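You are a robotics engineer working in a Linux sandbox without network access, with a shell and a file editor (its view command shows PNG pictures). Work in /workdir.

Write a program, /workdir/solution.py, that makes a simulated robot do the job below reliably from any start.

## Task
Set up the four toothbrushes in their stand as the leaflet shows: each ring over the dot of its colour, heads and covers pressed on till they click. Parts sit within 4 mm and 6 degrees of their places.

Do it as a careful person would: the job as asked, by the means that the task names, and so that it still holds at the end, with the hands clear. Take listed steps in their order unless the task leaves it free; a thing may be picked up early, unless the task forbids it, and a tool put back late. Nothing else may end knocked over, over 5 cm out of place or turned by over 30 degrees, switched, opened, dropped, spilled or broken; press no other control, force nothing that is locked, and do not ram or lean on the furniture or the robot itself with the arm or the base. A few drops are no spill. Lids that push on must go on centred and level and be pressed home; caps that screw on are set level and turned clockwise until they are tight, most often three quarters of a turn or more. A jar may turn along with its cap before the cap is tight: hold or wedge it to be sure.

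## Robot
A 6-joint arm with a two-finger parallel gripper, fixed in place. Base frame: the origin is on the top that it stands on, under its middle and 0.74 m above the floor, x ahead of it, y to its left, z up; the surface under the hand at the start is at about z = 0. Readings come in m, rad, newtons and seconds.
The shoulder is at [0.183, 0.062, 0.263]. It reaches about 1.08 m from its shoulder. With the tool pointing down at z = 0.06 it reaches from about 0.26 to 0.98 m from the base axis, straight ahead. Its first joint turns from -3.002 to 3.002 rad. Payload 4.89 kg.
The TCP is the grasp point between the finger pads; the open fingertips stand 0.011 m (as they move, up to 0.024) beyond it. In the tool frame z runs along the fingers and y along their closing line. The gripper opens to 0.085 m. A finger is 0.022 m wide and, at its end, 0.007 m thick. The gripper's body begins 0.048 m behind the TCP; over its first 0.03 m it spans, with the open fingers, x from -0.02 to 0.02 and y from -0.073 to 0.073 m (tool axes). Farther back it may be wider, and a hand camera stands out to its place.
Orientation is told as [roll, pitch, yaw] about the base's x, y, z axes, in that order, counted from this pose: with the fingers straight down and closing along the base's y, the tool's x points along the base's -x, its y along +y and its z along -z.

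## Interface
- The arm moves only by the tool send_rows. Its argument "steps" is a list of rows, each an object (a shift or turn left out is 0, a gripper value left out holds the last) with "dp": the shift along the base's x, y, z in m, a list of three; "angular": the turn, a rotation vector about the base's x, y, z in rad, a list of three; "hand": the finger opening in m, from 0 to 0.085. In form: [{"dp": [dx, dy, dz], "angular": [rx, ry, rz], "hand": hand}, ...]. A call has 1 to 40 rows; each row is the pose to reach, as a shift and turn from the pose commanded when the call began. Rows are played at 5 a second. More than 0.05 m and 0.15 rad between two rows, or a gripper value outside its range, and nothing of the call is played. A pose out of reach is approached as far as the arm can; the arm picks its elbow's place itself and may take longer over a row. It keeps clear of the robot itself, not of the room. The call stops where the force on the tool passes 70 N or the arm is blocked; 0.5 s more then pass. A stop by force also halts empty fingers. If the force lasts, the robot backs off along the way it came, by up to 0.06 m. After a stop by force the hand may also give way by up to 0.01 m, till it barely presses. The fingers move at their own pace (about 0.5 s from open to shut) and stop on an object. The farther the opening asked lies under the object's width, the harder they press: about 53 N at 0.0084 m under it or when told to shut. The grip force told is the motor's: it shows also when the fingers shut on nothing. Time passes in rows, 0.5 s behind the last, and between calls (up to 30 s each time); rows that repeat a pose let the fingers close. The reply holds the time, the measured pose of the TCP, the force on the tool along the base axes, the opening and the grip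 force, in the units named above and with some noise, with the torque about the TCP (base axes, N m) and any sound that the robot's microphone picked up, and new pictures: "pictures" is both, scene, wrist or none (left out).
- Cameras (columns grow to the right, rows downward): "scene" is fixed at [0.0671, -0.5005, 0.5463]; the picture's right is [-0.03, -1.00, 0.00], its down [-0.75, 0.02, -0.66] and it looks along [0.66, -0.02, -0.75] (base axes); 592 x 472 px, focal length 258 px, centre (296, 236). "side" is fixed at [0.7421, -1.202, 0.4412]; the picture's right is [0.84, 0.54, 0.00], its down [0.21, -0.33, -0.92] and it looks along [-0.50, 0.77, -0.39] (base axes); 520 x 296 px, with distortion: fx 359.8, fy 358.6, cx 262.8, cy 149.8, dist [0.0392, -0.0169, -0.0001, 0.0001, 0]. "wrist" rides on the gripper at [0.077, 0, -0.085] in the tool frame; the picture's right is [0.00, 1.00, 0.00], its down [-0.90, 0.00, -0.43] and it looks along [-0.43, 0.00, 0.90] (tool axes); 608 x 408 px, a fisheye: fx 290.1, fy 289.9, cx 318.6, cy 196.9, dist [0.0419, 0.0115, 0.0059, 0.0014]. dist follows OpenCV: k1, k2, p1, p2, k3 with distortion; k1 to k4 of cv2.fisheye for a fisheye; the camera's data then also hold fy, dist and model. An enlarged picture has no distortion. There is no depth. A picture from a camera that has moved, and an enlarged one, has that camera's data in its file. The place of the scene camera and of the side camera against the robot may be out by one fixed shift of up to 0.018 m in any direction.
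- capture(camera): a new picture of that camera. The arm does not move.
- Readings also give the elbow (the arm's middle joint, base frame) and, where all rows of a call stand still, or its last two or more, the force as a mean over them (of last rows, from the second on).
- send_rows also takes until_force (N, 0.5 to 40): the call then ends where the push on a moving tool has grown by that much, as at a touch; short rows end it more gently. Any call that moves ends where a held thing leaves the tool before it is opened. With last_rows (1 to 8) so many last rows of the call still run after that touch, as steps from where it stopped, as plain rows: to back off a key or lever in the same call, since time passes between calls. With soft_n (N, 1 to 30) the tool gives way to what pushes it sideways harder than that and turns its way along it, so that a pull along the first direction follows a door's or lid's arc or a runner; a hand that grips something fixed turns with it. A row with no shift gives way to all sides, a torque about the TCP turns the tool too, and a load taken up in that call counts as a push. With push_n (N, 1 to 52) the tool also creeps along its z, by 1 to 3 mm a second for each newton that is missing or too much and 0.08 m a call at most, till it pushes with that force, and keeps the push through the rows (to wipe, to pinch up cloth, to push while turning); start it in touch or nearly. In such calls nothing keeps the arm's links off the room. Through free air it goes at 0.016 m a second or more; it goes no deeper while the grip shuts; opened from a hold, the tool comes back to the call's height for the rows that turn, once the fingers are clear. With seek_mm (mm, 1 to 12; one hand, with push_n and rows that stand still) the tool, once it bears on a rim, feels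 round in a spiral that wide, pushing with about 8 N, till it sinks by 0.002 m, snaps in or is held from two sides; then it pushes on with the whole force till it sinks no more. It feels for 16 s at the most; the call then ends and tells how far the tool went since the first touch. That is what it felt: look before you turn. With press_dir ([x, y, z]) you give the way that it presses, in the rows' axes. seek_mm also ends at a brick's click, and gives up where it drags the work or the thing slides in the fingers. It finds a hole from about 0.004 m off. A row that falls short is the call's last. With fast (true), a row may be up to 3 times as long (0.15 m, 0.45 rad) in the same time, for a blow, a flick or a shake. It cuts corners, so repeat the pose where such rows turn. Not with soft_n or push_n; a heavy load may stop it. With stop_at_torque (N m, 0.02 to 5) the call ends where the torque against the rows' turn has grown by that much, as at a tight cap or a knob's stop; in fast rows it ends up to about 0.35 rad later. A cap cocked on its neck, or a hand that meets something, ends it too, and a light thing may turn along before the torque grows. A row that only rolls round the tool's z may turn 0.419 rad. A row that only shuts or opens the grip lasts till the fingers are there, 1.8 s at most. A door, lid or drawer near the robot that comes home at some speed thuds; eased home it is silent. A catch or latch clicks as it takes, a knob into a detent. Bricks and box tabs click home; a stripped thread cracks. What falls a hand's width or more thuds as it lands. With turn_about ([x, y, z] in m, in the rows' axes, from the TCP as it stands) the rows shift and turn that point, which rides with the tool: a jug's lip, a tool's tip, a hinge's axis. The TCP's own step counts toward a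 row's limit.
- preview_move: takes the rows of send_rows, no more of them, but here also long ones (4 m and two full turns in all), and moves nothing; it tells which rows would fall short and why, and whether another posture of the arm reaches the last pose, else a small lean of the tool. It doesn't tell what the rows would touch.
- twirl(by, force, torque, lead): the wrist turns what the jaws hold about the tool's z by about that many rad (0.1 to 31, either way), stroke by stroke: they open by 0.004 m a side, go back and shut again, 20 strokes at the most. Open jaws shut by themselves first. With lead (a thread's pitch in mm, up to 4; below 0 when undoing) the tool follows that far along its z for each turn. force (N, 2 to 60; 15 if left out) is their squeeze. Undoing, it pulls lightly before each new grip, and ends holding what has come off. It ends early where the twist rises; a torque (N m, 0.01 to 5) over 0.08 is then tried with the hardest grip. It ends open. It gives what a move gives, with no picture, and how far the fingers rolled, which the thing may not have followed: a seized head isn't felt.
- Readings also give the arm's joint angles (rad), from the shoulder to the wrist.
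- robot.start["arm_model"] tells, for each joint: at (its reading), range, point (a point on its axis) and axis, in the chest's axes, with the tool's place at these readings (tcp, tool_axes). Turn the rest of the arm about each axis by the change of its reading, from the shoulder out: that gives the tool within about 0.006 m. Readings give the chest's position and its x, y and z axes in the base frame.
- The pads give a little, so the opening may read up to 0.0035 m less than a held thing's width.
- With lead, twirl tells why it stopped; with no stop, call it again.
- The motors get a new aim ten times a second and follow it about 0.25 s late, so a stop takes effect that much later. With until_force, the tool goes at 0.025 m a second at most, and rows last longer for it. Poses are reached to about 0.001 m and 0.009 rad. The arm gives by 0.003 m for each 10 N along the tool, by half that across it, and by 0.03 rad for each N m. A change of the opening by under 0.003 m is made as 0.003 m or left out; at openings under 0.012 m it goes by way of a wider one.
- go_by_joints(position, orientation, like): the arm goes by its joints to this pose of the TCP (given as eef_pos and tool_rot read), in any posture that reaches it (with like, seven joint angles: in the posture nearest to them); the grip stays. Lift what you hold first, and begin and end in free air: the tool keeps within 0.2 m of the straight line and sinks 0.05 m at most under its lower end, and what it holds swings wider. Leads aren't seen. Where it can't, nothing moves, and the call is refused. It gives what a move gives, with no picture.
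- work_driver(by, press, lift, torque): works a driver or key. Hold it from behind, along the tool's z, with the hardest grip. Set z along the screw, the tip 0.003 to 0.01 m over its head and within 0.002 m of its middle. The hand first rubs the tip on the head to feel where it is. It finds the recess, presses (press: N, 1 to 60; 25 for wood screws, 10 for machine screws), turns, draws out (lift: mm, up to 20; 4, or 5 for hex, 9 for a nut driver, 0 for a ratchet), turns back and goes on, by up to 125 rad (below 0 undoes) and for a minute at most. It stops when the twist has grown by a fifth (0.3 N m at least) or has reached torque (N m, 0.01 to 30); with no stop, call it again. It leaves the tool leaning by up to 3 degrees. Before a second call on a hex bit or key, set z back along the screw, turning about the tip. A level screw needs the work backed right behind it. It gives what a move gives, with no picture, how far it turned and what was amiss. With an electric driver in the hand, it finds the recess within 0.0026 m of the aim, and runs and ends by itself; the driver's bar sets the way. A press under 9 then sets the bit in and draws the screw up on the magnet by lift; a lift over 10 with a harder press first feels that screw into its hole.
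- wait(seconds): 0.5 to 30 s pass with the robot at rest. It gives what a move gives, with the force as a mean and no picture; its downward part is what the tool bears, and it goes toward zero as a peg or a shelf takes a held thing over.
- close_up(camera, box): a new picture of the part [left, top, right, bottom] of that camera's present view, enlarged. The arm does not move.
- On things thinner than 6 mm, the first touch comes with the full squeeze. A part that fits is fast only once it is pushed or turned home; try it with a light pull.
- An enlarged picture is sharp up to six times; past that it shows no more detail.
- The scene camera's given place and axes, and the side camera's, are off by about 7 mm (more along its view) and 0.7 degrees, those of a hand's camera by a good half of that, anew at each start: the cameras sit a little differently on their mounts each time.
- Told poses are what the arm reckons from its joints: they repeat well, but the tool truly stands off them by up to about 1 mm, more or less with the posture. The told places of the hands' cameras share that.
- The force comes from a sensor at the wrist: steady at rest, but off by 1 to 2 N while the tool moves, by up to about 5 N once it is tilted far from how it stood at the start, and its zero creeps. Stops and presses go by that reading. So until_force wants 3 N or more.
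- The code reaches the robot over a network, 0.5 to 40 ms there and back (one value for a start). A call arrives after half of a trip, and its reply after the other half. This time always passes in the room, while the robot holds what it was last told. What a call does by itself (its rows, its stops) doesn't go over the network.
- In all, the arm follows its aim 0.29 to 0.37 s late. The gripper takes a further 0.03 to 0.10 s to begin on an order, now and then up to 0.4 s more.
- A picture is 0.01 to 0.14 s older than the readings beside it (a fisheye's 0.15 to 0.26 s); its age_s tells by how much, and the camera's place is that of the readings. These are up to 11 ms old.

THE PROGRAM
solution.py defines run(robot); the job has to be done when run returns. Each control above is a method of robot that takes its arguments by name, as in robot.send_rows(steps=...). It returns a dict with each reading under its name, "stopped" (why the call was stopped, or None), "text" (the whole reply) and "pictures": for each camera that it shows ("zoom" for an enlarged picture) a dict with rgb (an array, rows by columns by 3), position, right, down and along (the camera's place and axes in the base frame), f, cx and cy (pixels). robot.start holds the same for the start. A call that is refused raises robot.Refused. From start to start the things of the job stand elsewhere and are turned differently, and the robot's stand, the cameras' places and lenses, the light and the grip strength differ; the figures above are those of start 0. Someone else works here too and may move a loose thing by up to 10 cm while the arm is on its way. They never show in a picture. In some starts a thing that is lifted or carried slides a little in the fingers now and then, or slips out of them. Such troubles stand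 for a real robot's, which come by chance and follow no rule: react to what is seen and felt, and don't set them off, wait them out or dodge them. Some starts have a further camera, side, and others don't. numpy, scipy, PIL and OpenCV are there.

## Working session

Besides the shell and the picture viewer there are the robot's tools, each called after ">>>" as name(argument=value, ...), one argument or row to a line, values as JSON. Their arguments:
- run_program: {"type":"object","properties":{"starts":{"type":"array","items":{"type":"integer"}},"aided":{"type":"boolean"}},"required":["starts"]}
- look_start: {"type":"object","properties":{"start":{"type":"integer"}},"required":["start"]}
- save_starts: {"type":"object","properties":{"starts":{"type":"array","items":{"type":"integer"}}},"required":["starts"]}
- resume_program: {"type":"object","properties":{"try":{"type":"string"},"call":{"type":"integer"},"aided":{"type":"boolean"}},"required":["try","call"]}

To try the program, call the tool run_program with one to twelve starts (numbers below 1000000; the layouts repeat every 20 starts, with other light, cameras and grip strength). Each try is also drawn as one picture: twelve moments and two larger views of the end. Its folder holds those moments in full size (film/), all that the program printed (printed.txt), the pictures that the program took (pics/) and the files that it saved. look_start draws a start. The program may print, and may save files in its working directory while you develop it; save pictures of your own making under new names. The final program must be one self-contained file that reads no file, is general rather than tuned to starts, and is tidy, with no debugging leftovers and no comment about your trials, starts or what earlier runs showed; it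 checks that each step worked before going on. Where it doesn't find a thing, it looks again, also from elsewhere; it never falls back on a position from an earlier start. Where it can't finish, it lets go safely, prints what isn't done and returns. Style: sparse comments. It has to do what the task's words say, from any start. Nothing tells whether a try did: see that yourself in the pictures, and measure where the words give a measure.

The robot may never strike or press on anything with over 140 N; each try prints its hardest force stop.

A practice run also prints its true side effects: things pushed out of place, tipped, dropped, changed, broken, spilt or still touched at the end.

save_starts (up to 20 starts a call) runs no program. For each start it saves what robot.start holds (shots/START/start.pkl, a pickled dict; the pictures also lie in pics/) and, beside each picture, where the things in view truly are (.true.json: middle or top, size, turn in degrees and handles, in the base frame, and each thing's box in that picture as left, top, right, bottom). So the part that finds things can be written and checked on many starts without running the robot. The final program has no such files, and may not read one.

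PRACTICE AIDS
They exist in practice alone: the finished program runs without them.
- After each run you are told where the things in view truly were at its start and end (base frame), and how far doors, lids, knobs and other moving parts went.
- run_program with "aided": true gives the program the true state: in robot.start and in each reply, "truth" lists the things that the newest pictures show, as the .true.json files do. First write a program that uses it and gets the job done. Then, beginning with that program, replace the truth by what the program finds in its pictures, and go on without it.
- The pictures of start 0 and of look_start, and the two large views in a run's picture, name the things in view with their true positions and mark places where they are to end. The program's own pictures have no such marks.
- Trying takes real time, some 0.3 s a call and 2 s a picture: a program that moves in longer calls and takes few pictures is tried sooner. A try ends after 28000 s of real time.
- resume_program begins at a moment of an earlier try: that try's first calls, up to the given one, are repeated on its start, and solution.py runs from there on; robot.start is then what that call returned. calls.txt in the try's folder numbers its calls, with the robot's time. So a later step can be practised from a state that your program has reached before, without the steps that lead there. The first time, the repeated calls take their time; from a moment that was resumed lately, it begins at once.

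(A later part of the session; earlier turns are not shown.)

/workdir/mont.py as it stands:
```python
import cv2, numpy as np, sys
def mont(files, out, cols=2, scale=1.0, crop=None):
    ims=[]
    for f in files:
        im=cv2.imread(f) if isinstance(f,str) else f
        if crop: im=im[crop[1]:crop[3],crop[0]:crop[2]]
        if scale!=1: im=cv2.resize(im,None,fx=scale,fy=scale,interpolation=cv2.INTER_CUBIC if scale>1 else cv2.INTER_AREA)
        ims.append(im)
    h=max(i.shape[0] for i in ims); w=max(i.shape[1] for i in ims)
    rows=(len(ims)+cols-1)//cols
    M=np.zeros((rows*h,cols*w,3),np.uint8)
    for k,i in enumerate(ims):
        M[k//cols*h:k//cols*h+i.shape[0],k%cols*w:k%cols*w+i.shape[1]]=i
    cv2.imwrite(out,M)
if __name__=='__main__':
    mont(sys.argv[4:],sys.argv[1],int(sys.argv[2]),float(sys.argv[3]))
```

View /workdir/runs/043_start207/film.png

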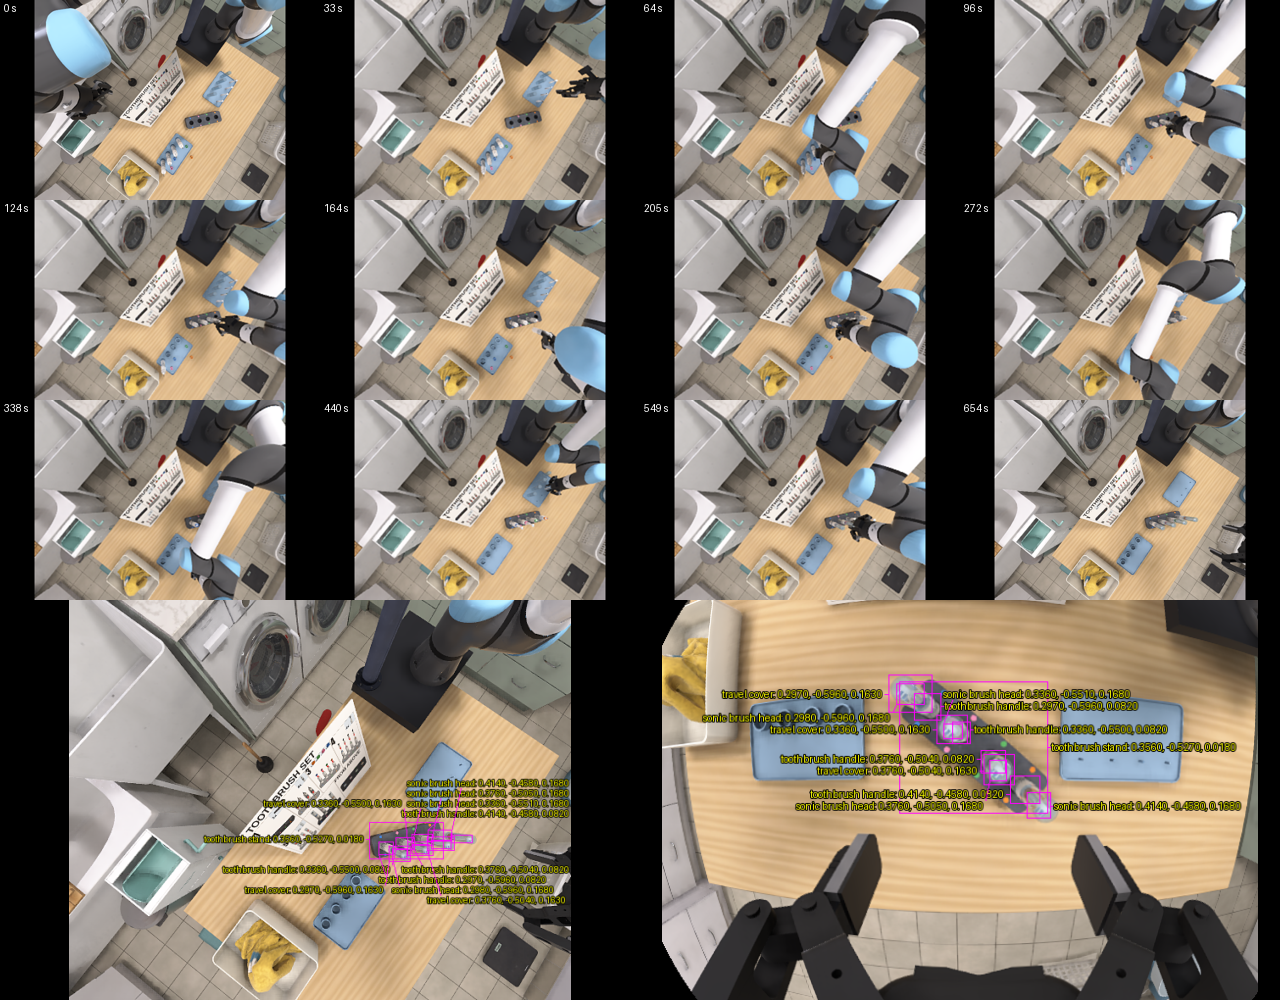

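```bash
cd /workdir && sed -n 900,1400p solution.py
```

```text
    def faced(self, pose, view):
        """The pose, for a handle turned to where the view shows its button."""
        turned = see_button(pose, view) if self.name == 'handle' else None
        self.face_unseen &= turned is None
        return turned or pose

    def shyness(self, tool):
        """What speaks against a grip near those in which the hand met something."""
        return sum(30 * np.exp(-(apart(tool, bump) / 0.025) ** 2) for bump in self.bumps)

    def lose(self):
        self.lost, self.face_unseen = True, self.name == 'handle'

    def blocks(self):
        if not self.lying:
            return [post(self.pose.at(top / 2), radius + top / 2 * self.pose.tilt, self.pose.p[2] + top)
                    for radius, top in self.kind.tiers]
        top = max(self.pose.p[2], self.pose.at(self.shape.length)[2]) + self.shape.radius
        return [Block(upright(self.middle, self.pose.heading), (self.shape.length / 2, self.shape.radius), MM, top)]

    def box(self, pose=None, margin=0.0):
        r, length = self.shape.radius + margin, self.shape.length
        return (pose or self.pose)(list(itertools.product((-r, r), (-r, r), (-margin / 2, length + margin / 2))))


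class Table:
    """The things on the table. The robot's hand and what it holds are the Job's business."""

    def __init__(self):
        self.stand, self.dots = None, None
        self.trays, self.fixtures, self.parts = [], [], []
        self.held = None

    def resting(self, but=None):
        return [part for part in self.parts if not part.lost and part is not self.held and part is not but]

    def member(self, name, place):
        return next((part for part in self.parts if part.name == name and part.place == place), None)

    def is_on(self, name, place):
        part = self.member(name, place)
        return bool(part) and not part.lost and part is not self.held and part.fast == part.kind.clicks

    def is_ready(self, name, place):
        return all(self.is_on(earlier, place) for earlier in STEPS[:STEPS.index(name)])

    def home(self, part, place):
        return self.stand @ upright(HOLES[place] + Z * part.kind.seat)

    def is_over(self, part, place):
        return np.linalg.norm((part.pose.p - self.home(part, place).p)[:2]) < 0.02

    def bodies(self, but=None):
        """The parts' hulls. A lost part may still be on its brush."""
        return [block for part in self.parts if part is not self.held and part is not but
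                and (part.place is not None or not part.lost) for block in part.blocks()]

    def is_taken(self, part, pose):
        """Whether another part is known to be where the pose would put this one."""
        return clearance(pose.at(part.shape.length / 2)[None], self.bodies(part)) < 0

    def floors(self):
        stand = [Block(self.stand, STAND_HALF, 0.01, STAND.length)] if self.stand else []
        return stand + [Block(tray, TRAY_HALF, 0.014, TRAY_FLOOR) for tray in self.trays]

    def floor(self, points):
        return np.max([block.top * (block.beside(points) < 0) for block in self.floors()], 0)

    def blocks(self, but=None):
        found = self.floors() + self.fixtures + self.bodies(but)
        found += [Block(tray, TRAY_HALF, 0.014, TRAY_RIM, TRAY_WALL) for tray in self.trays]
        if self.trays:
            found += [post(self.trays[0](slot), 0.017, CUP_TOP) for slot in BACK_ROW]
            found += [post(self.trays[1](slot), 0.003, 0.02) for slot in FRONT_ROW]
        return found

    def fence(self, trays, otherwise):
        """Until their contents are known, trays count as tall. The leaflet stands behind them."""
        places = np.array([tray.p for tray in trays] or [otherwise])
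        back = places[:, 0].min() - TRAY_HALF[0] - 0.13
        self.fixtures = [Block(upright((back - 0.3, places[:, 1].mean(), 0)), (0.3, 0.7), 0.01, 0.295)]
        self.fixtures += [Block(tray, TRAY_HALF + 0.02, 0.01, 0.155) for tray in trays]

    def furnish(self, handles, heads):
        """Notes the two trays, the parts in their slots, and the tub at the end of the row."""
        self.trays = [handles, heads]
        self.fence(self.trays, handles.p)
        outward = np.sign(handles.inverse()(heads.p)[1]) * -Y
        self.fixtures[1:] = [Block(handles @ upright(outward * 0.29 - X * 0.1), (0.16, 0.13), 0.01, 0.1)]
        self.parts = [Part(name, tray @ upright(slot)) for name, tray, row in
                      (('handle', handles, BACK_ROW), ('head', heads, FRONT_ROW), ('cover', heads, BACK_ROW))
                      for slot in row]
        for colour in self.dots:
            self.parts.append(Part('ring', handles @ upright(0.06 * X), colour))
            self.parts[-1].lose()

    def move(self, poses):
        """The stand and the trays are now at these poses; what stood in them has gone along."""
        for part in self.resting():
            for block, pose in zip(self.floors(), poses):
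                if block.beside(part.pose.p) < 0:
                    part.pose = pose @ block.place.inverse() @ part.pose
                    break
        self.stand, *self.trays = poses

    def walls(self, part):
        """What stands up from the floor near the part."""
        return [block for block in self.blocks(part)
                if block.beside(part.middle) < 0.3 and block.top > self.floor(part.middle) + MM]

    def low_room(self, tools, part, hand):
        """The clearance of the hand at each of the tool poses, close over the floor by the part."""
        walls = self.walls(part)
        points, body = np.array([tool(hand) for tool in tools]), hand[:, 2] < -0.04
        above = points[..., 2] - self.floor(points)
        room = np.minimum(clearance(points[:, ~body], walls), clearance(points[:, body], walls) - 0.008)
        return np.where((above.min(1) < MM) | (above[:, body].min(1) < 0.01), -0.02, room)

    def room(self, tools, part, pose):
        """The clearance of the open hand at each of the tool poses, taken round the standing part at that pose."""
        near = [block for block in self.blocks(part) if block.top > pose.p[2] + part.kind.low - MM
                and block.beside(pose.p) < 0.2
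                and (block.beside(pose.p) > 0 or block.top > pose.at(part.kind.high)[2])]
        hand = part.kind.hand
        return clearance(np.array([tool(hand) for tool in tools]), near)

    def free_spots(self, near):
        """Bare places on the top, along the row of trays, the best first."""
        a, b = (tray.p for tray in self.trays)
        spots = combine(a + (b - a) * np.linspace(-0.1, 1.1, 19)[:, None], np.arange(-0.06, 0.19, 0.03)[:, None] * X)
        room = np.min([block.beside(spots) for block in self.blocks()], 0)
        order = np.argsort(0.05 * np.linalg.norm(spots - near, axis=1) - np.minimum(room, 0.08))
        return spots[order][room[order] > 0.03]


# ---------------------------------------------------------------- moving about and looking

class Scout(Table):
    def __init__(self, robot):
        super().__init__()
        self.robot, self.arm, self.in_hand, self.wary = robot, Arm(robot), None, False

    def hull(self):
        hand = hand_points(self.arm.opening)
        return np.vstack([hand, body_points(self.held.shape, self.in_hand)]) if self.held else hand

    def others(self, but=None):
        """What may hide a thing from the camera."""
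        held = [(self.held.shape, self.arm.tool @ self.in_hand)] if self.held else []
        return held + [(part.shape, part.pose) for part in self.resting(but)]

    def route(self, goal, joints):
        """Poses from here to over the goal, clear of all that is known, turning where the arm has room."""
        arm = self.arm
        start, end = tool_angles(arm.tool.R), tool_angles(goal.R)
        swing = joints[0] - joints[5] - arm.joints[0] + arm.joints[5]
        end[0] = start[0] + swing + wrap(end[0] - start[0] - swing)
        sweep = np.abs(end - start).sum()
        hub = (arm.tool.p + goal.p) / 2
        if sweep > 0.4:
            out = (hub - arm.pivots[0]) * (1, 1, 0)
            hub = hub - out + unit(out) * np.clip(np.linalg.norm(out), 0.42, 0.7)
        line = np.vstack([np.linspace(arm.tool.p, hub, 50, endpoint=False), np.linspace(hub, goal.p, 51)])
        radius = np.linalg.norm((line[1:] - arm.pivots[0])[:, :2], axis=1)
        turns = np.clip(np.minimum(radius - 0.36, 0.76 - radius), 1e-3, 0.04)
        turns /= turns.sum()
        effort = np.maximum(np.linalg.norm(np.diff(line, axis=0), axis=1) / 0.04, turns * sweep / 0.135) + 1e-6
        table = np.c_[line, start + np.r_[0, np.cumsum(turns)][:, None] * (end - start)]
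        rows = interp1d(np.r_[0, np.cumsum(effort)], table.T, fill_value='extrapolate')(
            np.linspace(0, effort.sum(), int(effort.sum()) + 2)).T
        poses, hull = [Pose(row[:3], tool_axes(*row[3:])) for row in rows], self.hull()
        blocks = self.blocks()
        if any(part.lost and part.name != 'ring' for part in self.parts):
            blocks.append(post(arm.pivots[0], 0.65 if self.held else 2, TALLEST))
        rise = rise_needed(np.array([pose(hull) for pose in poses]), blocks, 0.018)
        heights = rows[:, 2] + np.maximum(rise + (0.02 if self.held else 0.011), 0)
        needed = np.pad(np.where(rise > -0.03, heights, 0), 2, 'edge')
        heights = np.maximum(heights, np.lib.stride_tricks.sliding_window_view(needed, 5).max(1))
        heights = np.minimum(np.maximum.accumulate(heights), np.maximum.accumulate(heights[::-1])[::-1])
        poses = [Pose([*pose.p[:2], z], pose.R) for pose, z in zip(poses, heights)]
        return poses[:1] * (2 if heights[0] > arm.tool.p[2] + 0.002 else 0) + poses[1:] + poses[-1:]

    def travel(self, goal):
        """Once something has gone wrong, the hand feels its way down."""
        arm, joints = self.arm, self.arm.solve(goal)
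        if apart(goal, arm.tool) < 0.006 and arm.follow([goal], hold=0):
            return
        for attempt in range(0 if joints is None else 4):
            if attempt == 3 and self.stand:
                arm.unwind(self.stand.p)
            elif attempt >= 2:
                self.sidestep(goal)
            route = self.route(goal, joints)
            if self.wary and route[-1].p[2] > goal.p[2] + 0.008:
                there = arm.follow(route, step=0.045, hold=0) and arm.follow([goal], step=0.01, hold=1, until_force=8)
            else:
                there = arm.follow(route + [goal], step=0.045, hold=1)
            if there:
                return
            if arm.stopped:
                raise Trouble('the hand met something on its way')
        raise Trouble('the arm could not get there')

    def sidestep(self, goal):
        """Where the arm stops short of the robot's own body: a little outwards, then round the base."""
        arm = self.arm
        out = unit((arm.tool.p - arm.pivots[0]) * (1, 1, 0))
        side = np.cross(Z, out) * np.sign(np.cross(out, goal.p - arm.tool.p)[2])
        poses = [arm.tool.shifted(0.02 * out + way * side) for way in (0, 0.04, 0.08, 0.12)]
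        rise = rise_needed(np.vstack([pose(self.hull()) for pose in poses]), self.blocks(), 0.018) + 0.011
        arm.follow([pose.shifted(Z * max(rise, 0)) for pose in poses], hold=0)

    def go_up(self):
        """Straight up, over anything that may stand where it is not known to."""
        rise = TALLEST + 0.01 - self.arm.tool(self.hull())[:, 2].min()
        if rise > 0:
            self.arm.follow([self.arm.tool.shifted(Z * rise)], hold=0)

    def look_at(self, point, distance, yaw, lean=15 * DEG):
        """Points the wrist camera at the place, from as near that direction as the arm allows."""
        if not self.held:
            self.arm.opening = 0.085
        choices = itertools.product(np.arange(-6, 6) * np.pi / 6, (0, -0.4, 0.3, -0.7), (0, 0.05, 0.12))
        hull, blocks = self.hull(), self.blocks()
        for off, tip, back in sorted(choices, key=lambda c: abs(c[0]) + 3 * abs(c[1]) + 20 * c[2]):
            axes = tool_axes(yaw + off, lean + tip)
            eye = Pose((0, 0, 0), axes) @ self.arm.eye_in_tool
            goal = Pose(point - (distance + back) * eye.R @ unit(np.array([0, -0.15, 1])) - eye.p, axes)
            if clearance(goal(hull), blocks) > 0.015 and self.arm.reaches(goal):
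                return self.travel(goal)
        raise Trouble('the arm could not look there')

    def overview(self, point, yaw=0.0, enlarged=None):
        """A picture from over the place or, where the arm cannot get there, from where it is."""
        with suppress(Trouble):
            self.look_at(point, 0.32, yaw)
        return self.arm.picture(enlarged)

    def fixed_views(self):
        return [View(self.robot.capture(camera=name)['pictures'][name])
                for name in ('scene', 'side') if name in self.robot.start['pictures']]

    def guesses(self, shape):
        """Rough places of the stand or the trays: first from the start's picture, then from new ones."""
        for _, pose in find_slabs(View(self.robot.start['pictures']['scene']), shape, 1 if shape is STAND else 2):
            yield pose
        for views in (lambda: [self.arm.picture()], self.fixed_views):
            found = sorted((slab for view in views() for slab in find_slabs(view, shape, 3)), key=lambda s: -s[0])
            yield from (pose for merit, pose in found if merit > 0.45 and self.arm.within_reach(pose.p))

    def survey(self):
        scene = View(self.robot.start['pictures']['scene'])
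        for tries_left in (2, 1, 0):
            self.fence([pose for _, pose in find_slabs(scene, TRAY, 2)], self.robot.start['eef_pos'])
            try:
                self.find_stand()
                self.calibrate()
                self.furnish(*self.find_trays())
                return self.find_rings()
            except Trouble:
                self.go_up()
                if not tries_left:
                    raise

    def find_stand(self):
        for guess in self.guesses(STAND):
            view = self.overview(guess.at(STAND.length), self.arm.easy_yaw(guess.p))
            starts = [guess] + [pose for _, pose in find_slabs(view, STAND, 1)]
            pose, share = best_fit(fit_dots(start, view, 0.024, 6 * DEG) for start in starts)
            pose, dots = read_dots(pose, view)
            if share > 0.45 and dots:
                self.stand, self.dots = upright(pose.p * (1, 1, 0), pose.yaw), dots
                return
        raise Trouble('the stand was not found')

    def calibrate(self):
        """Looks at the stand's dots from several sides to learn how the wrist camera really sits."""
        arm, sightings = self.arm, []
        middle = arm.easy_yaw(self.stand.p)
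        for off, lean, distance in ((0, 0, 0.2), (100, 5, 0.24), (50, 40, 0.26), (-50, -15, 0.29), (-110, 20, 0.26)):
            self.look_at(self.stand.at(STAND.length), distance, middle + off * DEG, lean * DEG)
            view = arm.picture(self.stand(DOTS.reshape(-1, 3) * (1.5, 1.25, 1)))
            pose, share = fit_dots(self.stand, view, 0.02, 3 * DEG)
            if share < 0.5:
                raise Trouble('the stand did not stay in place')
            sightings.append((view, view.project(pose(DOTS.reshape(-1, 3)))))
            arm.mount, self.stand = calibrate(sightings, self.stand)

    def fit_slab(self, shape, guess, view):
        """The stand or a tray at or near the guess, or None."""
        starts = [pose.spun(np.pi * (np.cos(pose.yaw - guess.yaw) < 0)).shifted(Z * guess.p[2])
                  for _, pose in find_slabs(view, shape, 2) if np.linalg.norm(pose.p - guess.p) < 0.14]
        pose, share = best_fit(fit_level(shape, start, view, 0.02, 4.5 * DEG) for start in [guess] + starts)
        return pose if share > 0.25 else None

    def find_trays(self):
        found = {}
        for guess in self.guesses(TRAY):
            if any(np.linalg.norm(guess.p - tray.p) < 0.12 for tray in found.values()):
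                continue
            tray = self.fit_slab(TRAY, guess, self.overview(guess.p))
            if not tray:
                continue
            view = self.arm.picture(tray(np.vstack(TRAY.lines)))
            tray, _ = fit_level(TRAY, tray, view, 0.003, 1.2 * DEG, step=0.5 * MM)
            name, tray = read_tray(tray, view)
            found[name] = tray
            if len(found) == 2:
                return found['handle'], found['head']
        raise Trouble('the two trays were not found')

    def review(self):
        """Looks whether the stand, a tray or a loose ring has been moved."""
        poses = []
        for shape, old in zip((STAND, TRAY, TRAY), (self.stand, *self.trays)):
            new = self.fit_slab(shape, old, self.overview(old.at(shape.length)))
            poses.append(new if new and apart(new, old) > 0.004 else old)
        self.move(poses)
        self.find_rings()

    def find_rings(self):
        """Finds the rings that lie on or near the handles' tray."""
        middle = self.trays[0](0.06 * X)
        rings = [part for part in self.parts if part.name == 'ring' and part.place is None and part is not self.held
                 and np.linalg.norm((part.pose.p - middle)[:2]) < 0.16]
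        for ring in rings:
            ring.lost = True
        views = self.loose_things(middle, 0.16) if rings else []
        for ring in rings:
            for pose in self.candidates(ring, views, middle, lying=False)[:1]:
                ring.pose, ring.lost = pose, False

    def is_open(self, point):
        """Whether the point is on the open top round the trays."""
        ahead, aside, _ = point - (self.trays[0].p + self.trays[1].p) / 2
        fenced = any(block.beside(point) < 0 for block in self.fixtures)
        return abs(ahead) < 0.4 and abs(aside) < 0.7 and self.arm.within_reach(point) and not fenced

    def loose_things(self, middle, reach):
        """Two views of the place, in which the fingers and what is accounted for do not count."""
        views = []
        for side in sorted((1, -1), key=lambda side: side * (middle - self.arm.tool.p)[1]):
            view = self.overview(middle + side * 0.07 * Y, enlarged=middle + lattice(reach, reach))
            hand = hand_points(view.opening)
            fingers = hand[(hand[:, 2] > -0.06) & (hand[:, 0] < 0.03)]
            for finger in (1, -1):
                view.overlook(view.tool(fingers[finger * fingers[:, 1] > 0.03]))
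            for part in self.resting():
                view.overlook(body_points(part.shape, part.pose))
            for dot in self.stand(np.vstack([DOTS, SIDE_DOTS]).reshape(-1, 3)):
                view.overlook(dot + lattice(3 * MM, 3 * MM, np.eye(3)))
            for tray, (outer, inner) in itertools.product(self.trays, zip(TRAY.lines[:4], TRAY.lines[4:])):
                view.overlook(tray(np.vstack([outer, inner])))
                view.overlook(tray(outer * (1, 1, 0)))
                view.overlook(tray(inner * (1, 1, TRAY_FLOOR / TRAY_RIM)))
            views.append(view)
        return views

    def candidates(self, part, views, middle, lying):
        """Poses in which the pictures may show the part, standing or lying, the likeliest first."""
        shape = STEM if part.name == 'head' else part.shape
        if part.name == 'ring':
            spots = [blob for view in views for blob in ring_blobs(view, middle, 0.2, self.dots[part.colour])]
            reach, step = 0.012, MM
        else:
            spots, reach, step = middle + lattice(0.1, 0.05), 0.025, (2 if lying else 1) * MM
        poses = [upright((0, 0, 0), yaw) @ laid(shape) for yaw in np.arange(72) * 5 * DEG] if lying else [Pose()]
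        found = []
        for spot in np.reshape(spots, (-1, 3)) * (1, 1, 0):
            shifts = lattice(reach, step)
            shifts[:, 2] = self.floor(spot + shifts)
            found.append(search(shape, [pose.shifted(spot) for pose in poses], shifts, views, 0.6 * step))
        spread = (0.01, 0.01, 0.003, 0.1, 0.1, 0.1) if lying else (0.01, 0.01, 1e-4, 0.003, 0.003, 1e-4)
        fits = [refine(shape, pose, views, spread) for pose, _ in sorted(found, key=lambda fit: -fit[1])[:8]]
        return [pose for pose, share in sorted(fits, key=lambda fit: -fit[1])
                if share > 0.2 and self.is_open(pose.at(shape.length / 2)) and not self.is_taken(part, pose)]

    def search_for(self, part, place):
        """Looks for a lost part: on the brush, where it was, and then farther and farther round."""
        last = part.pose
        self.go_up()
        if self.is_over(part, place):
            if self.examine(part, self.home(part, place), place):
                return
        elif self.examine(part, last if part.lying else upright([*last.p[:2], self.floor(last.p)], last.yaw)):
            return
        spots = [spot for spot in last.p * (1, 1, 0) + lattice(0.8, 0.2) if self.is_open(spot)]
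        for spot in sorted(spots, key=lambda spot: np.linalg.norm(spot - last.p)):
            views = self.loose_things(spot, 0.14)
            for lying in (False, True):
                if any(self.examine(part, pose) for pose in self.candidates(part, views, spot, lying)[:2]):
                    return
        part.pose, part.place, part.fast = last, None, False
        raise Missing('it was not found')

    def examine(self, part, pose, place=None):
        """Looks from two sides whether the lost part is at that pose."""
        part.pose, part.place, part.lost = pose, place, False
        with suppress(Trouble):
            seen = self.locate_lying(part) if part.lying else self.locate_twice(part)
            if seen and (place is not None or not self.is_taken(part, part.pose)):
                part.fast = part.fast and place is not None
                return True
        part.lose()
        self.go_up()
        return False

    def has_colour(self, part, pose, view):
        return part.colour is None or ring_colour(pose, view, self.dots, self.others(part)) == part.colour

    def locate(self, part, yaw=None):
        """Looks closely at a standing part, from here or from that side; corrects its pose if it is there."""
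        if yaw is not None:
            try:
                self.look_at(part.middle, 0.22, yaw, -10 * DEG)
            except Trouble:
                return False
        view = self.arm.picture(part.box(margin=0.008))
        others, start, fits = self.others(part), upright(part.pose.p, part.pose.yaw), []
        shifts, sway = lattice(8 * MM, 0.7 * MM), part.kind.sway
        spread = [0.01, 0.01, 1e-4, sway, sway, 0.3 if part.kind.faced else 1e-4]
        if part.place is None:
            start.p[2] = self.floor(start.p)
        elif part.name != 'handle':
            start.p[:2] = self.member('handle', part.place).pose.p[:2]
            shifts = combine(lattice(1.4 * MM, 0.7 * MM), lattice(9 * MM, MM, [Z]))
            spread[:3] = 0.0005, 0.0005, 0.01
        trials = [([start], shifts, spread, 1.0)]
        if part.name == 'head':
            trials.append(([start.spun(a) for a in np.arange(-180, 180, 8) * DEG], shifts, spread, 1.0))
        if part.place is None:
            leans = lattice(8, 1) * (4 if part.name == 'ring' else 1.5) * DEG
            poses = [start.swung(start.p, lean).shifted(Z * part.shape.radius * np.linalg.norm(lean)) for lean in leans]
            trials.append((poses, lattice(4 * MM, 0.7 * MM), [*spread[:3], 0.03, 0.03, spread[5]], 0.8))
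        for poses, shifts, spread, trust in trials:
            pose, _ = search(part.shape, poses, shifts, [view], 0.5 * MM, others)
            pose, share = refine(part.shape, best_spin(part.shape, pose, [view], 16 * DEG), [view], spread,
                                 Pose([*start.p[:2], pose.p[2]], pose.R), others=others)
            fits.append((pose, share * trust))
            if share > part.kind.good_fit:
                break
        pose, share = best_fit(fits)
        if share < part.kind.least_fit or not self.has_colour(part, pose, view):
            return False
        pose = part.faced(pose, view)
        part.pose = pose if pose.tilt > 2 * DEG else upright(pose.p, pose.yaw)
        return True

    def locate_twice(self, part):
        """Whether looks from two sides agree on a standing part."""
        seen = []
        for yaw, needed in ((0.5, 0), (-1.2, 1), (2.4, 2)):
            if self.locate(part, yaw):
                seen.append(part.middle)
            if len(seen) == 2 or len(seen) < needed:
                break
        return len(seen) == 2 and np.linalg.norm(seen[0] - seen[1]) < 0.004

    def locate_lying(self, part):
        views = []
        for side in (1, -1):
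            self.look_at(part.middle, 0.24, part.pose.heading + side * 1.0, -10 * DEG)
            views.append(self.arm.picture(part.box(margin=0.02)))
        pose, share = fit_lying(part.shape, part.pose, views, self.others(part))
        if share < part.kind.lying_fit or not self.has_colour(part, pose, views[0]):
            return False
        part.pose = pose
        return True

    def confirm(self, part):
        """Makes sure that the part is where it should be, if need be from another side."""
        yaw = tool_angles(self.arm.tool.R)[0]
        if not (self.locate_lying(part) if part.lying else self.locate(part) or self.locate(part, yaw + 1)):
            part.lose()
            raise Trouble('it is not where it was')
        self.find_face(part)

    def find_face(self, part):
        """Looks at a standing handle from side after side till its button has shown."""
        for side in (0, 2, -2, 1, -1, 3):
            if part.face_unseen and not part.lying:
                self.locate(part, part.pose.yaw + np.pi + side)


# ---------------------------------------------------------------- the job

class Job(Scout):
    def __init__(self, robot):
        super().__init__(robot)
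        self.faults = {}

    # taking a part

    def plan_grip(self, part, goal):
        """The best way to hold a standing part, as the tool's pose in the part's frame."""
        kind, tip = part.kind, finger_tip(part.kind.width)
        line = np.linspace(kind.low, kind.high, 12)[:, None] * Z
        grips, costs = [], []
        for azimuth, lean, offset in itertools.product(
                np.arange(24) * 15 * DEG, np.radians([0, 12, -12, 22, -22, 32, -32]), np.arange(-12, 13, 3) * MM):
```

```bash
cd /workdir && sed -n 1400,1890p solution.py
```

```text
                np.arange(24) * 15 * DEG, np.radians([0, 12, -12, 22, -22, 32, -32]), np.arange(-12, 13, 3) * MM):
            axes = tool_axes(azimuth, lean)
            end = turn(Z * azimuth)[:, 0] * offset + Z * (kind.low + 0.011 * abs(np.sin(lean)))
            grip = Pose(end - axes[:, 2] * tip, axes)
            x, _, z = grip.inverse()(line).T
            touch = (np.abs(x) < 0.0085) & (z < tip + 1e-6) & (z > tip - 0.036)
            on_button = part.name == 'handle' and abs(np.sin(azimuth)) > 0.75
            if touch.mean() > 0.55 and not on_button:
                grips.append(grip)
                costs.append(abs(lean) * 6 + 4 * (1 - touch.mean()) + 250 * abs(x[touch].mean())
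                             + (2 if kind.faced else 0.3) * np.cos(azimuth) + part.shyness(part.pose @ grip))
        room = self.room([part.pose @ grip for grip in grips], part, part.pose)
        if kind.faced:
            room = np.minimum(room, self.room([goal @ grip for grip in grips], part, goal))
        for i in np.argsort(np.array(costs) + (np.maximum(0.008 - room, 0) / 0.0025) ** 2):
            tool = part.pose @ grips[i]
            there = [goal.shifted(Z * z) @ grips[i] for z in (0, 0.06)] if kind.faced else []
            if room[i] > 0.5 * MM and self.arm.reaches(*there, tool.shifted(part.way_out), tool):
                return grips[i]
        raise HemmedIn('there is no way to take hold of it')

    def hover(self, part, tool):
        self.arm.opening = part.kind.opening
        self.travel(tool.shifted(part.way_out))

    def grasp(self, part, tool):
        arm = self.arm
        self.hover(part, tool)
        if not arm.follow([tool], step=0.005, hold=1, until_force=5):
            part.bumps.append(tool)
            raise Trouble('the fingers met something on the way down')
        arm.grip(part.kind.squeeze)
        if abs(arm.width - part.kind.width) > 0.003:
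            arm.grip(part.kind.opening)
            raise Trouble('the fingers did not close on it')
        self.held, self.in_hand = part, arm.tool.inverse() @ part.pose
        self.in_hand.p[1] = 0

    def pick(self, part, goal):
        for _ in range(3):
            grip, before = self.plan_grip(part, goal), part.pose
            self.hover(part, part.pose @ grip)
            self.confirm(part)
            if apart(part.pose, before) < 0.003:
                break
        self.grasp(part, part.pose @ grip)

    def see_held(self, view):
        """Measures how the part now sits in the fingers; tells by how much it has moved, if that shows."""
        part, tool = self.held, self.arm.tool
        before = tool @ self.in_hand
        frame = np.array([np.cross(tool.R[:, 1], before.R[:, 2]), tool.R[:, 1], before.R[:, 2]]).T
        spread = (0.002, 0.001, 0.002, 0.01, 0.02, 0.2 if part.kind.faced else 1e-4)
        across = lattice(1.5 * MM, 0.5 * MM, frame.T[1:2])
        fits = []
        for tilt, reach, slide in ((0, 2, 0), (0, 4, 14), *((tilt, 3, 8) for tilt in (3, -3, 7, -7, 12, -12))):
            shifts = combine(across, lattice(reach * MM, 0.6 * MM, frame.T[:1]),
                             lattice(slide * MM, 2 * MM, frame.T[2:]))
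            start = before.swung(tool.at(0.012), tool.R[:, 1] * tilt * DEG)
            pose, _ = search(part.shape, [start], shifts, [view], 0.5 * MM)
            fits.append(refine(part.shape, best_spin(part.shape, pose, [view], 48 * DEG), [view], spread, frame=frame))
            if fits[-1][1] > part.kind.good_fit:
                break
        pose, share = best_fit(fits)
        if share < part.kind.least_fit:
            return None
        pose = part.faced(pose, view)
        self.in_hand = tool.inverse() @ pose
        return apart(pose, before)

    def release(self):
        arm, part, held = self.arm, self.held, self.arm.tool @ self.in_hand
        part.pose, part.face_unseen, self.held = held, part.name == 'handle', None
        if not part.lying:
            part.pose = upright(held.p, held.yaw)
            if part.place is None:
                part.pose.p[2] = self.floor(held.p)
            elif part.fast or not part.kind.clicks:
                part.pose.p[2] = self.home(part, part.place).p[2]
        arm.grip(part.kind.opening)
        arm.follow([arm.tool.shifted(part.way_out)], step=0.02, hold=1)

    # standing up what has fallen

    def links_clear(self, tool):
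        """Whether the arm can lean the tool like that with its wrist clear of everything."""
        joints = self.arm.solve(tool)
        if joints is None or not self.arm.reaches(tool.shifted(0.2 * Z), tool):
            return False
        pivots = self.arm.chain(joints)[2]
        links = np.linspace(pivots[2:5], pivots[3:6], 8).reshape(-1, 3)
        return links[:, 2].min() > 0.07 and clearance(links, self.blocks()) > 0.058

    def plan_rescue(self, part):
        """A grip on a lying part, and whether it leaves the hand over the top once the part is upright."""
        kind, pose, tip = part.kind, part.pose, finger_tip(part.kind.width)
        hand, closed = hand_points(kind.opening), hand_points(kind.width)
        heights = np.linspace(min(0.01, kind.high / 3), min(0.075, kind.high - MM), 7)
        tools, costs, stands = [], [], []
        for lean, roll, side, height, depth in itertools.product(
                np.radians([-40, -20, 0, 12, 22, 30, 38, 46, 56]), np.radians([0, 12, -12, 24, -24]), (1, -1),
                heights, np.minimum([0.011, 0.007, 0.004], part.shape.radius - 2 * MM)):
            level = tool_axes(pose.heading + np.pi * (side < 0), side * lean)
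            axes = turn(pose.R[:, 2] * roll) @ level
            corner = pose.at(height) + depth * unit(axes[:, 2] - axes[:, 2] @ pose.R[:, 2] * pose.R[:, 2])
            tools.append(Pose(corner - axes @ (-np.sign(side * lean) * 0.011, 0, tip), axes))
            drop = max(0.0, 2 * MM - pose.inverse()(tools[-1](closed))[:, 2].min())
            stands.append(lean > 0.3 and drop < 0.012)
            costs.append(2 * abs(roll) + abs(lean - 0.7) - 300 * depth + 20 * abs(height - part.shape.length / 2)
                         + (drop / MM if stands[-1] else 25) + part.shyness(tools[-1]))
        points = np.array([(pose.inverse() @ tool)(hand) for tool in tools])
        room = np.minimum(self.low_room(tools, part, kind.hand), clearance(points, Part(part.name, Pose()).blocks()))
        for i in np.argsort(costs + (np.maximum(0.005 - room, 0) / 0.0015) ** 2):
            if room[i] > 0.5 * MM and self.links_clear(tools[i]):
                return tools[i], stands[i]
        raise HemmedIn('there is no way to take hold of it')

    def stand_up(self, part):
        """Where the hand has no room to stand a lying part up at once, it first lays it down elsewhere."""
        for _ in range(3):
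            tool, stands = self.plan_rescue(part)
            self.go_up()
            self.travel(tool.shifted(0.2 * Z))
            self.grasp(part, tool)
            self.park(stands)
            if stands:
                return
            self.confirm(part)
        raise Trouble('it could not be stood up')

    def open_spots(self, part):
        """Shifts that take a part along the floor to where the hand has more room, the best first."""
        pose, kind = part.pose, part.kind
        axis = np.linspace(pose.p, pose.at(part.shape.length), 24) * (1, 1, 0)
        paths = np.array([np.arange(17)[:, None] * 0.005 * turn(Z * a)[:, 0] for a in np.arange(24) * 15 * DEG])
        gaps = clearance(axis + paths[:, :, None], self.walls(part))
        free = np.minimum.accumulate(gaps, 1) > min(gaps[0, 0], part.shape.radius) - MM
        shifts = paths[:, 1:][free[:, 1:]]
        ends = pose.at((kind.low + kind.high) / 2 if part.lying else 0) * (1, 1, 0) + shifts
        ends[:, 2] = self.floor(ends) + 0.004
        yaws = pose.heading + np.arange(0, 360, 180 if part.lying else 45) * DEG
        tools = [Pose(end - axes[:, 2] * finger_tip(kind.opening), axes) for end in ends
                 for axes in [tool_axes(yaw, 0, roll) for yaw in yaws for roll in (0, 0.1, -0.1)]]
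        room = self.low_room(tools, part, kind.hand).reshape(len(ends), -1).max(1) if tools else np.zeros(0)
        return shifts[np.argsort(0.05 * np.linalg.norm(shifts, axis=1) - np.minimum(room, 0.006))]

    def plan_drag(self, part):
        """A pose in which the shut fingertips bear on the part, and a stroke that draws it into the open.
        A lying part rolls under the fingertips by half of what they move across it."""
        crests, axis = [part.pose.at(part.shape.length)], part.pose.R[:, 2]
        if part.lying:
            crests = [part.pose.at(part.kind.high * t) + Z * part.shape.radius for t in (0.2, 0.55, 0.9)]
        tilts = np.radians([0, 14, -14, 28, -28])
        for shift in self.open_spots(part)[:12:3]:
            across = (shift - shift @ axis * axis) * part.lying
            share = min(1.0, 0.012 / (np.linalg.norm(across) + 1e-9))
            stroke, lead = (shift + across) * share, across * share / 2
            tools, costs = [], []
            for yaw, lean, roll, crest in itertools.product(np.arange(8) * np.pi / 4, tilts, tilts, crests):
                axes = tool_axes(part.pose.heading + yaw, lean, roll)
                tools.append(Pose(crest - lead - finger_tip(0) * axes[:, 2], axes))
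                costs.append(8 * (abs(lean) + abs(roll)) + 300 * abs(lead @ axes[:, 1]) + part.shyness(tools[-1]))
            room = np.min([self.low_room([tool.shifted(stroke * t) for tool in tools], part, hand_points(0))
                           for t in (0, 0.5, 1)], 0)
            for i in np.argsort(costs + (np.maximum(0.005 - room, 0) / 0.0015) ** 2):
                if room[i] > MM and self.links_clear(tools[i]):
                    return tools[i], stroke
        raise Trouble('there is no way to get at it')

    def drag(self, part):
        """Draws a part that cannot be gripped away from what hems it in."""
        arm, lightly = self.arm, {'push_n': 4, 'press_dir': [0, 0, -1]}
        tool, stroke = self.plan_drag(part)
        part.bumps.append(tool)
        self.go_up()
        arm.opening = 0.0
        self.travel(tool.shifted(0.2 * Z))
        arm.follow([tool.shifted(0.06 * Z)], hold=0)
        if arm.follow([tool.shifted(0.008 * Z)], step=0.005, hold=0, until_force=5):
            arm.follow([arm.tool], hold=8, **lightly)
            arm.follow([arm.tool.shifted(stroke)], step=0.003, **lightly)
        part.pose = part.pose.shifted(stroke / 2)
        part.lose()

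    def parking(self, spot, yaw, stands):
        """The tool's pose that has the held part standing or lying on the spot."""
        part, fingers = self.held, self.in_hand.R[2]
        rest = Pose() if stands else laid(part.shape).spun(-np.arctan2(fingers[1], fingers[0]))
        tool = upright(spot, yaw) @ rest @ self.in_hand.inverse()
        return tool.shifted(Z * max(0.0, MM - tool(hand_points(part.kind.width))[:, 2].min()))

    def can_stand_up(self, part, pose):
        part.pose = pose
        with suppress(HemmedIn):
            return self.plan_rescue(part)[1]

    def park(self, stands=True):
        """Puts the held part on a bare spot and lets go of it."""
        arm, part = self.arm, self.held
        self.go_up()
        hull = np.vstack([hand_points(part.kind.opening), body_points(part.shape, self.in_hand)])
        blocks = self.blocks()
        yaws = sorted(np.arange(12) * np.pi / 6, key=lambda a: apart(self.parking(X, a, stands), Pose(X, arm.tool.R)))
        for spot, yaw in itertools.product(self.free_spots(arm.tool.p), yaws):
            tool = self.parking(spot, yaw, stands)
            if (clearance(tool(hull), blocks) > 0.015 and self.links_clear(tool)
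                    and (stands or self.can_stand_up(part, tool @ self.in_hand))):
                break
        else:
            raise Trouble('there is no room to put it down')
        self.travel(tool.shifted(0.2 * Z))
        arm.follow([tool.shifted(0.03 * Z)])
        if stands:
            self.see_held(arm.picture(part.box(arm.tool @ self.in_hand)))
            tool = self.parking(spot, (arm.tool @ self.in_hand).yaw, stands)
        arm.follow([tool.shifted(0.012 * Z)])
        arm.follow([tool.shifted(-0.004 * Z)], step=0.002, until_force=3)
        part.place = None
        self.release()
        self.go_up()

    # putting a part on

    def best_turn(self, part, goal):
        """How far the goal must turn for the hand's sake; a round part goes on with the camera in front."""
        spins = np.arange(-18, 18) * 10 * DEG
        tools = [goal.spun(a) @ self.in_hand.inverse() for a in spins]
        room = self.room(tools, part, goal)
        if part.kind.faced:
            costs = np.abs(spins) + 10 * (room < 2 * MM)
        else:
            facing = np.cos([tool_angles(tool.R)[0] - self.stand.yaw for tool in tools])
            costs = (np.maximum(0.012 - room, 0) / 0.003) ** 2 + facing
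        for i in np.argsort(costs):
            if self.arm.reaches(tools[i].shifted(Z * (part.kind.gate - part.kind.seat + 0.03)), tools[i]):
                return spins[i]
        raise Trouble('its place is out of reach')

    def see_target(self, part, place, view):
        """Where the part's way in truly is, as a shift from where it should be."""
        if part.name == 'handle':
            pose, share = fit_level(STAND, self.stand, view, 0.006, 1.5 * DEG, self.others())
            if share < 0.4:
                raise Trouble('the stand is not where it was')
            return (pose(HOLES[place]) - self.stand(HOLES[place])) * (1, 1, 0)
        below = self.member('head' if part.name == 'cover' else 'handle', place)
        others, start = self.others(below), self.home(below, place)
        start = upright([*below.pose.p[:2], start.p[2]], below.pose.yaw)
        pose, _ = search(below.shape, [start], lattice(4 * MM, 0.5 * MM), [view], 0.4 * MM, others)
        spread = (0.002, 0.002, 1e-4, below.kind.sway, below.kind.sway, 0.05)
        pose, share = refine(below.shape, pose, [view], spread, others=others)
        if share < below.kind.least_fit:
            raise Trouble('the brush is not where it was')
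        return (pose.at(part.kind.gate - below.kind.seat) - self.stand(HOLES[place])) * (1, 1, 0)

    def carry(self, part, place):
        """Brings the part over its place and measures both. Returns the pose that it is to take."""
        arm, kind, home = self.arm, part.kind, self.home(part, place)
        goal = home.spun(self.best_turn(part, home))
        for higher in (0, 0.006, 0.012, 0.003):
            self.travel(goal.shifted(Z * (kind.gate - kind.seat + 0.028 + higher)) @ self.in_hand.inverse())
            if arm.width < kind.width - 0.004:
                raise Dropped('it slipped out of the fingers')
            below = self.stand(DOTS[place]) if part.name == 'handle' else part.box(goal.shifted(-0.015 * Z))
            view = arm.picture(np.vstack([part.box(arm.tool @ self.in_hand), below]))
            moved = self.see_held(view)
            off = self.see_target(part, place, view)
            if moved is not None and moved < 0.003:
                break
            if kind.faced:
                goal = home.spun(self.best_turn(part, home))
        return goal.shifted(off)

    def height(self, goal):
        return (self.arm.tool @ self.in_hand).p[2] - goal.p[2]

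    def enter(self, part, goal):
        """Lowers the part through its way in; tells whether it went. A cover keeps off the bristles at first."""
        arm, kind = self.arm, part.kind
        bias = self.stand.R[:, 0] * kind.bias
        above = goal.shifted(bias + Z * (kind.gate - kind.seat + 2 * MM)) @ self.in_hand.inverse()
        arm.follow([above], step=0.02, hold=1)
        arm.settle(above, self.in_hand.p)
        free = arm.force[2]
        arm.shift(-6 * MM * Z)
        if arm.force[2] - free < 3:
            inside = arm.tool.shifted(Z * (kind.slack - self.height(goal)) - bias)
            arm.follow([inside], step=0.003, hold=1, until_force=5)
            if self.height(goal) < max(kind.slack, -0.002) + 0.0045:
                return True
        arm.follow([above], step=0.02, hold=0)
        return False

    def put(self, part, place):
        """Where the part meets an edge, the robot looks again and feels round for the way in."""
        circle = np.array([(np.cos(a), np.sin(a), 0) for a in np.arange(6) * np.pi / 3]) * MM
        part.place = None
        self.arm.follow([self.arm.tool.shifted(part.way_out)], step=0.015, hold=1)
        for offsets in ([0], [0, *circle], [0, *2 * circle]):
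            goal = self.carry(part, place)
            if any(self.enter(part, goal.shifted(off)) for off in offsets):
                part.place = place
                return
        raise Trouble('it would not go in')

    def twist(self, angle):
        """Turns the held part about its axis, as far towards that angle as the hand can follow; tells how far."""
        part, held = self.held, self.arm.tool @ self.in_hand
        tools = [held.spun(a) @ self.in_hand.inverse() for a in np.linspace(0, angle, int(abs(angle) / 0.1) + 2)[1:]]
        rooms = self.room(tools, part, held)
        free = [room > MM and self.arm.solve(tool) is not None for tool, room in zip(tools, rooms)]
        tools = tools[:(free + [False]).index(False)]
        if tools:
            self.arm.follow(tools, hold=1)
        return wrap((self.arm.tool @ self.in_hand).yaw - held.yaw)

    def face(self, part):
        """Turns the part on its place to face the front; tells whether it does."""
        for _ in range(3):
            self.see_held(self.arm.picture(part.box(self.arm.tool @ self.in_hand)))
            angle = wrap(self.stand.yaw - (self.arm.tool @ self.in_hand).yaw)
            if abs(angle) > DEG:
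                self.twist(angle)
            if abs(angle) < 3 * DEG:
                return True
        return False

    def press(self, part):
        arm, home = self.arm, self.home(part, part.place)
        free, clicks = arm.force[2], arm.clicks
        while arm.force[2] - free < (10 if arm.clicks > clicks else 52) and self.height(home) > -0.007:
            arm.shift(-4 * MM * Z)
        part.fast = arm.clicks > clicks
        arm.send([Pose([*arm.aim.p[:2], arm.tool.p[2]], arm.aim.R)] * 2)

    def tamp(self, ring, place):
        """Pushes a ring that hangs askew on its handle down onto its seat."""
        arm, home = self.arm, self.member('handle', place).pose @ upright(Z * ring.kind.seat)
        arm.opening = 0.0145
        self.in_hand = Pose(Z * (ring.shape.length + finger_tip(arm.opening)), DOWN).inverse()
        tool = home.spun(self.best_turn(ring, home)) @ self.in_hand.inverse()
        self.travel(tool.shifted(0.04 * Z))
        arm.follow([tool], step=0.002, hold=0, until_force=6)
        ring.lose()

    # checking

    def misturns(self, place):
        """How far the handle, and the head once it is fast, face away from the front."""
        parts = [self.member(name, place) for name in ('handle', 'head')]
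        return [wrap(part.pose.yaw - self.stand.yaw) for part in parts if part and part.fast == part.kind.clicks]

    def check_handle(self, place, side=None):
        """Measures the handle anew; a head that is fast has turned with it."""
        handle, head = self.member('handle', place), self.member('head', place)
        before, handle.face_unseen = handle.pose.yaw, True
        seen = self.locate(handle, side)
        self.find_face(handle)
        if head and head.fast:
            head.pose = head.pose.spun(handle.pose.yaw - before)
        for part in self.parts:
            if not seen and handle.face_unseen and part.place == place:
                part.lose()

    def sits_right(self, part):
        """Whether the part is home; the topmost part of a brush also answers for the way it faces."""
        if part.place is None or not self.is_on(part.name, part.place):
            return False
        turns = self.misturns(part.place)
        straight = abs(np.mean(turns)) < 2.5 * DEG and np.abs(turns).max() < 5.5 * DEG
        later = STEPS[STEPS.index(part.name) + 1:]
        covered = any(self.is_on(name, part.place) and KINDS[name].clicks for name in later)
        home = np.linalg.norm(part.pose.p - self.home(part, part.place).p) < 3.5 * MM
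        return covered or home and (straight or part.name == 'ring')

    # the whole

    def choose(self, name, place):
        """The part that is on that brush already, else a fallen one, else the nearest."""
        colour = list(self.dots)[place]
        free = [part for part in self.parts
                if part.name == name and part.place is None and part.colour in (None, colour) and part.tries > 0]
        return self.member(name, place) or min(free, default=None, key=lambda part: (
            not (part.lost or part.lying), np.linalg.norm(part.pose.p - self.stand.p)))

    def fit_on(self, part, place):
        if part.name == 'ring' and self.is_over(part, place) and not self.member('head', place):
            self.tamp(part, place)
        if part.lost:
            self.search_for(part, place)
            if part.place is not None and (part.name == 'ring' or self.sits_right(part)):
                return
        elif part.lying:
            self.confirm(part)
        if part.lying:
            self.stand_up(part)
        self.pick(part, self.home(part, place))
        if part.fast:
            turned = self.twist(-np.mean(self.misturns(place)))
            for other in (self.member('handle', place), self.member('head', place)):
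                other.pose = other.pose.spun(turned)
        else:
            if part.place is None:
                self.put(part, place)
            if (not part.kind.faced or self.face(part)) and part.kind.clicks:
                self.press(part)
        self.release()
        if part.name != 'handle':
            self.check_handle(place)
        self.confirm(part)

    def recover(self, part, place, trouble):
        """Leaves the hand empty and high, and looks what has changed."""
        self.wary = True
        if self.held and isinstance(trouble, Dropped):
            part.pose, self.held = self.arm.tool @ self.in_hand, None
            part.lose()
            self.arm.grip(part.kind.opening)
        elif self.held and part.place is not None:
            self.release()
        elif isinstance(trouble, HemmedIn) and (part.lying or part.name == 'ring'):
            self.drag(part)
        self.go_up()
        self.review()
        if self.held:
            self.park()
        if part.name != 'handle' and self.is_on('handle', place):
            self.check_handle(place, self.stand.yaw + np.pi)

    def install(self, part, place):
        """Works on one part of one brush till it sits right or its tries are used up."""
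        trouble = None
        while trouble or part.tries > 0 and self.is_ready(part.name, place) and not self.sits_right(part):
            try:
                if trouble:
                    self.recover(part, place, trouble)
                    trouble = None
                else:
                    part.tries -= 1
                    self.fit_on(part, place)
            except Trouble as error:
                part.tries -= 5 if isinstance(error, Missing) else bool(trouble)
                trouble = self.faults[part.name, place] = error
                if part.tries < -8:
                    raise

    def build(self, place, names):
        for name in names:
            if part := self.choose(name, place):
                self.install(part, place)

    def work(self):
        """Each step of the leaflet is done on all four brushes, after a check of the steps before it."""
        self.survey()
        for step, place in itertools.product(range(len(STEPS)), range(4)):
            self.build(place, STEPS[:step + 1])
        for place in range(4):
            if self.is_on('handle', place):
                self.check_handle(place, self.stand.yaw + np.pi)
            self.build(place, STEPS)
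        self.overview(self.stand.at(0.15))

    def give_up(self):
        """Sets down what the hand still holds, and lifts the hand."""
        with suppress(Trouble):
            if self.held:
                self.arm.follow([self.arm.tool.shifted(-self.arm.tool.p[2] * Z)], step=0.005, until_force=4)
                self.release()
        self.go_up()

    def report(self):
        for (place, colour), name in itertools.product(enumerate(self.dots or ()), STEPS):
            part = self.member(name, place)
            if not (part and self.sits_right(part)):
                otherwise = 'it does not sit right' if part else 'it was not put on'
                print(f'The {name} of the {colour} brush is not done: {self.faults.get((name, place), otherwise)}.')


def run(robot):
    job = Job(robot)
    try:
        job.work()
    except Exception as trouble:
        print(f'The job is not finished: {trouble}.')
        job.give_up()
    job.report()
```

```bash
cd /workdir && cat dev.py | head -80; ls runs/043_start200/pics | tail -16; tail -32 runs/043_start200/calls.txt
```

```text
import glob,pickle
from mont import mont
exec(''.join(open(f).read() for f in sorted(glob.glob('/workdir/src/[a-h]_*.py'))))
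np.set_printoptions(precision=2,suppress=True,linewidth=200)
def overlay(view,items,crop=None,zoom=1.5,gamma=0.7):
    im=(255*(view.rgb[...,::-1]/255.)**gamma).astype(np.uint8); o=np.zeros(2)
    if crop:
        uv=np.vstack([outline(s,p,view)[1] for s,p in items]); c=(uv.min(0)+uv.max(0))/2; h=(uv.max(0)-uv.min(0)).max()/2+12
        o=c-h; zoom=crop/(2*h)
        im=cv2.warpAffine(im,np.array([[zoom,0,-o[0]*zoom],[0,zoom,-o[1]*zoom]]),(crop,crop),flags=cv2.INTER_CUBIC)
    else: im=cv2.warpAffine(im,np.array([[zoom,0,0],[0,zoom,0.]]),(int(view.size[0]*zoom),int(view.size[1]*zoom)),flags=cv2.INTER_CUBIC)
    for s,p in items:
        for uv in outline(s,p,view,[i for i in items if i[1] is not p])[1]:
            cv2.circle(im,tuple(np.round((uv-o)*zoom*16).astype(int).tolist()),16,(0,0,255),-1,cv2.LINE_AA,4)
    return im
def show(p): return '%s yaw %.1f tilt %.2f'%(p.p*1000,p.yaw/DEG,p.tilt/DEG)
MOUNT0=np.r_[np.radians([0.02,0.73,0.43]),np.array([-1.9,2.3,-3.27])/1000]
def old(run,i,w=0.085):
    l=pickle.load(open(f'/workdir/runs/{run}/log.pkl','rb'))[i]
    return View(l['pic'],MOUNT0,Pose(l['p'],l['R']),w)
ALL={**SHAPES,'stand':STAND,'tray':TRAY,'stem':STEM}
def load(run):
    L=pickle.load(open(glob.glob(f'/workdir/runs/{run}*/log.pkl')[0],'rb'))
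    return L
def view_of(l,mount=None):
    pic=dict(l['pic'],rgb=cv2.imdecode(np.frombuffer(l['png'],np.uint8),1)[...,::-1])
    if l['camera']!='wrist': return View(pic)
    return View(pic,l['mount'] if mount is None else mount,Pose(*l['tool']),l['width'])
def sheet(run,ids,cols=3,size=608,marks=True,out='/workdir/v/a.png',crop=False):
    L=load(run); ims=[]
    for i in ids:
        v=view_of(L[i]); items=[(ALL[n],Pose(p,R)) for n,p,R,q in L[i]['fits']] if marks else []
        im=overlay(v,items,size if crop and items else None,zoom=size/608); cv2.putText(im,str(i),(3,20),0,0.7,(0,255,0),2); ims.append(im)
    mont(ims,out,cols)
382_zoom.json
382_zoom.png
397_zoom.json
397_zoom.png
398_zoom.json
398_zoom.png
400_zoom.json
400_zoom.png
402_zoom.json
402_zoom.png
404_zoom.json
404_zoom.png
406_zoom.json
406_zoom.png
408_wrist.json
408_wrist.png
332 519.0 s send_rows
333 521.9 s send_rows
334 523.9 s send_rows
335 525.5 s send_rows
336 531.2 s send_rows
337 533.0 s send_rows
338 533.1 s close_up
339 534.6 s send_rows
340 535.6 s send_rows
341 536.7 s send_rows
342 537.7 s send_rows
343 538.7 s send_rows
344 544.2 s send_rows
345 545.2 s send_rows
346 546.2 s send_rows
347 547.3 s send_rows
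348 548.3 s send_rows
349 549.3 s send_rows
350 550.8 s send_rows
351 552.2 s send_rows
352 552.2 s close_up
353 552.4 s close_up
354 555.0 s send_rows
355 555.0 s close_up
356 556.8 s send_rows
357 556.8 s close_up
358 558.6 s send_rows
359 558.6 s close_up
360 560.4 s send_rows
361 560.5 s close_up
362 564.3 s send_rows
363 564.3 s capture
```

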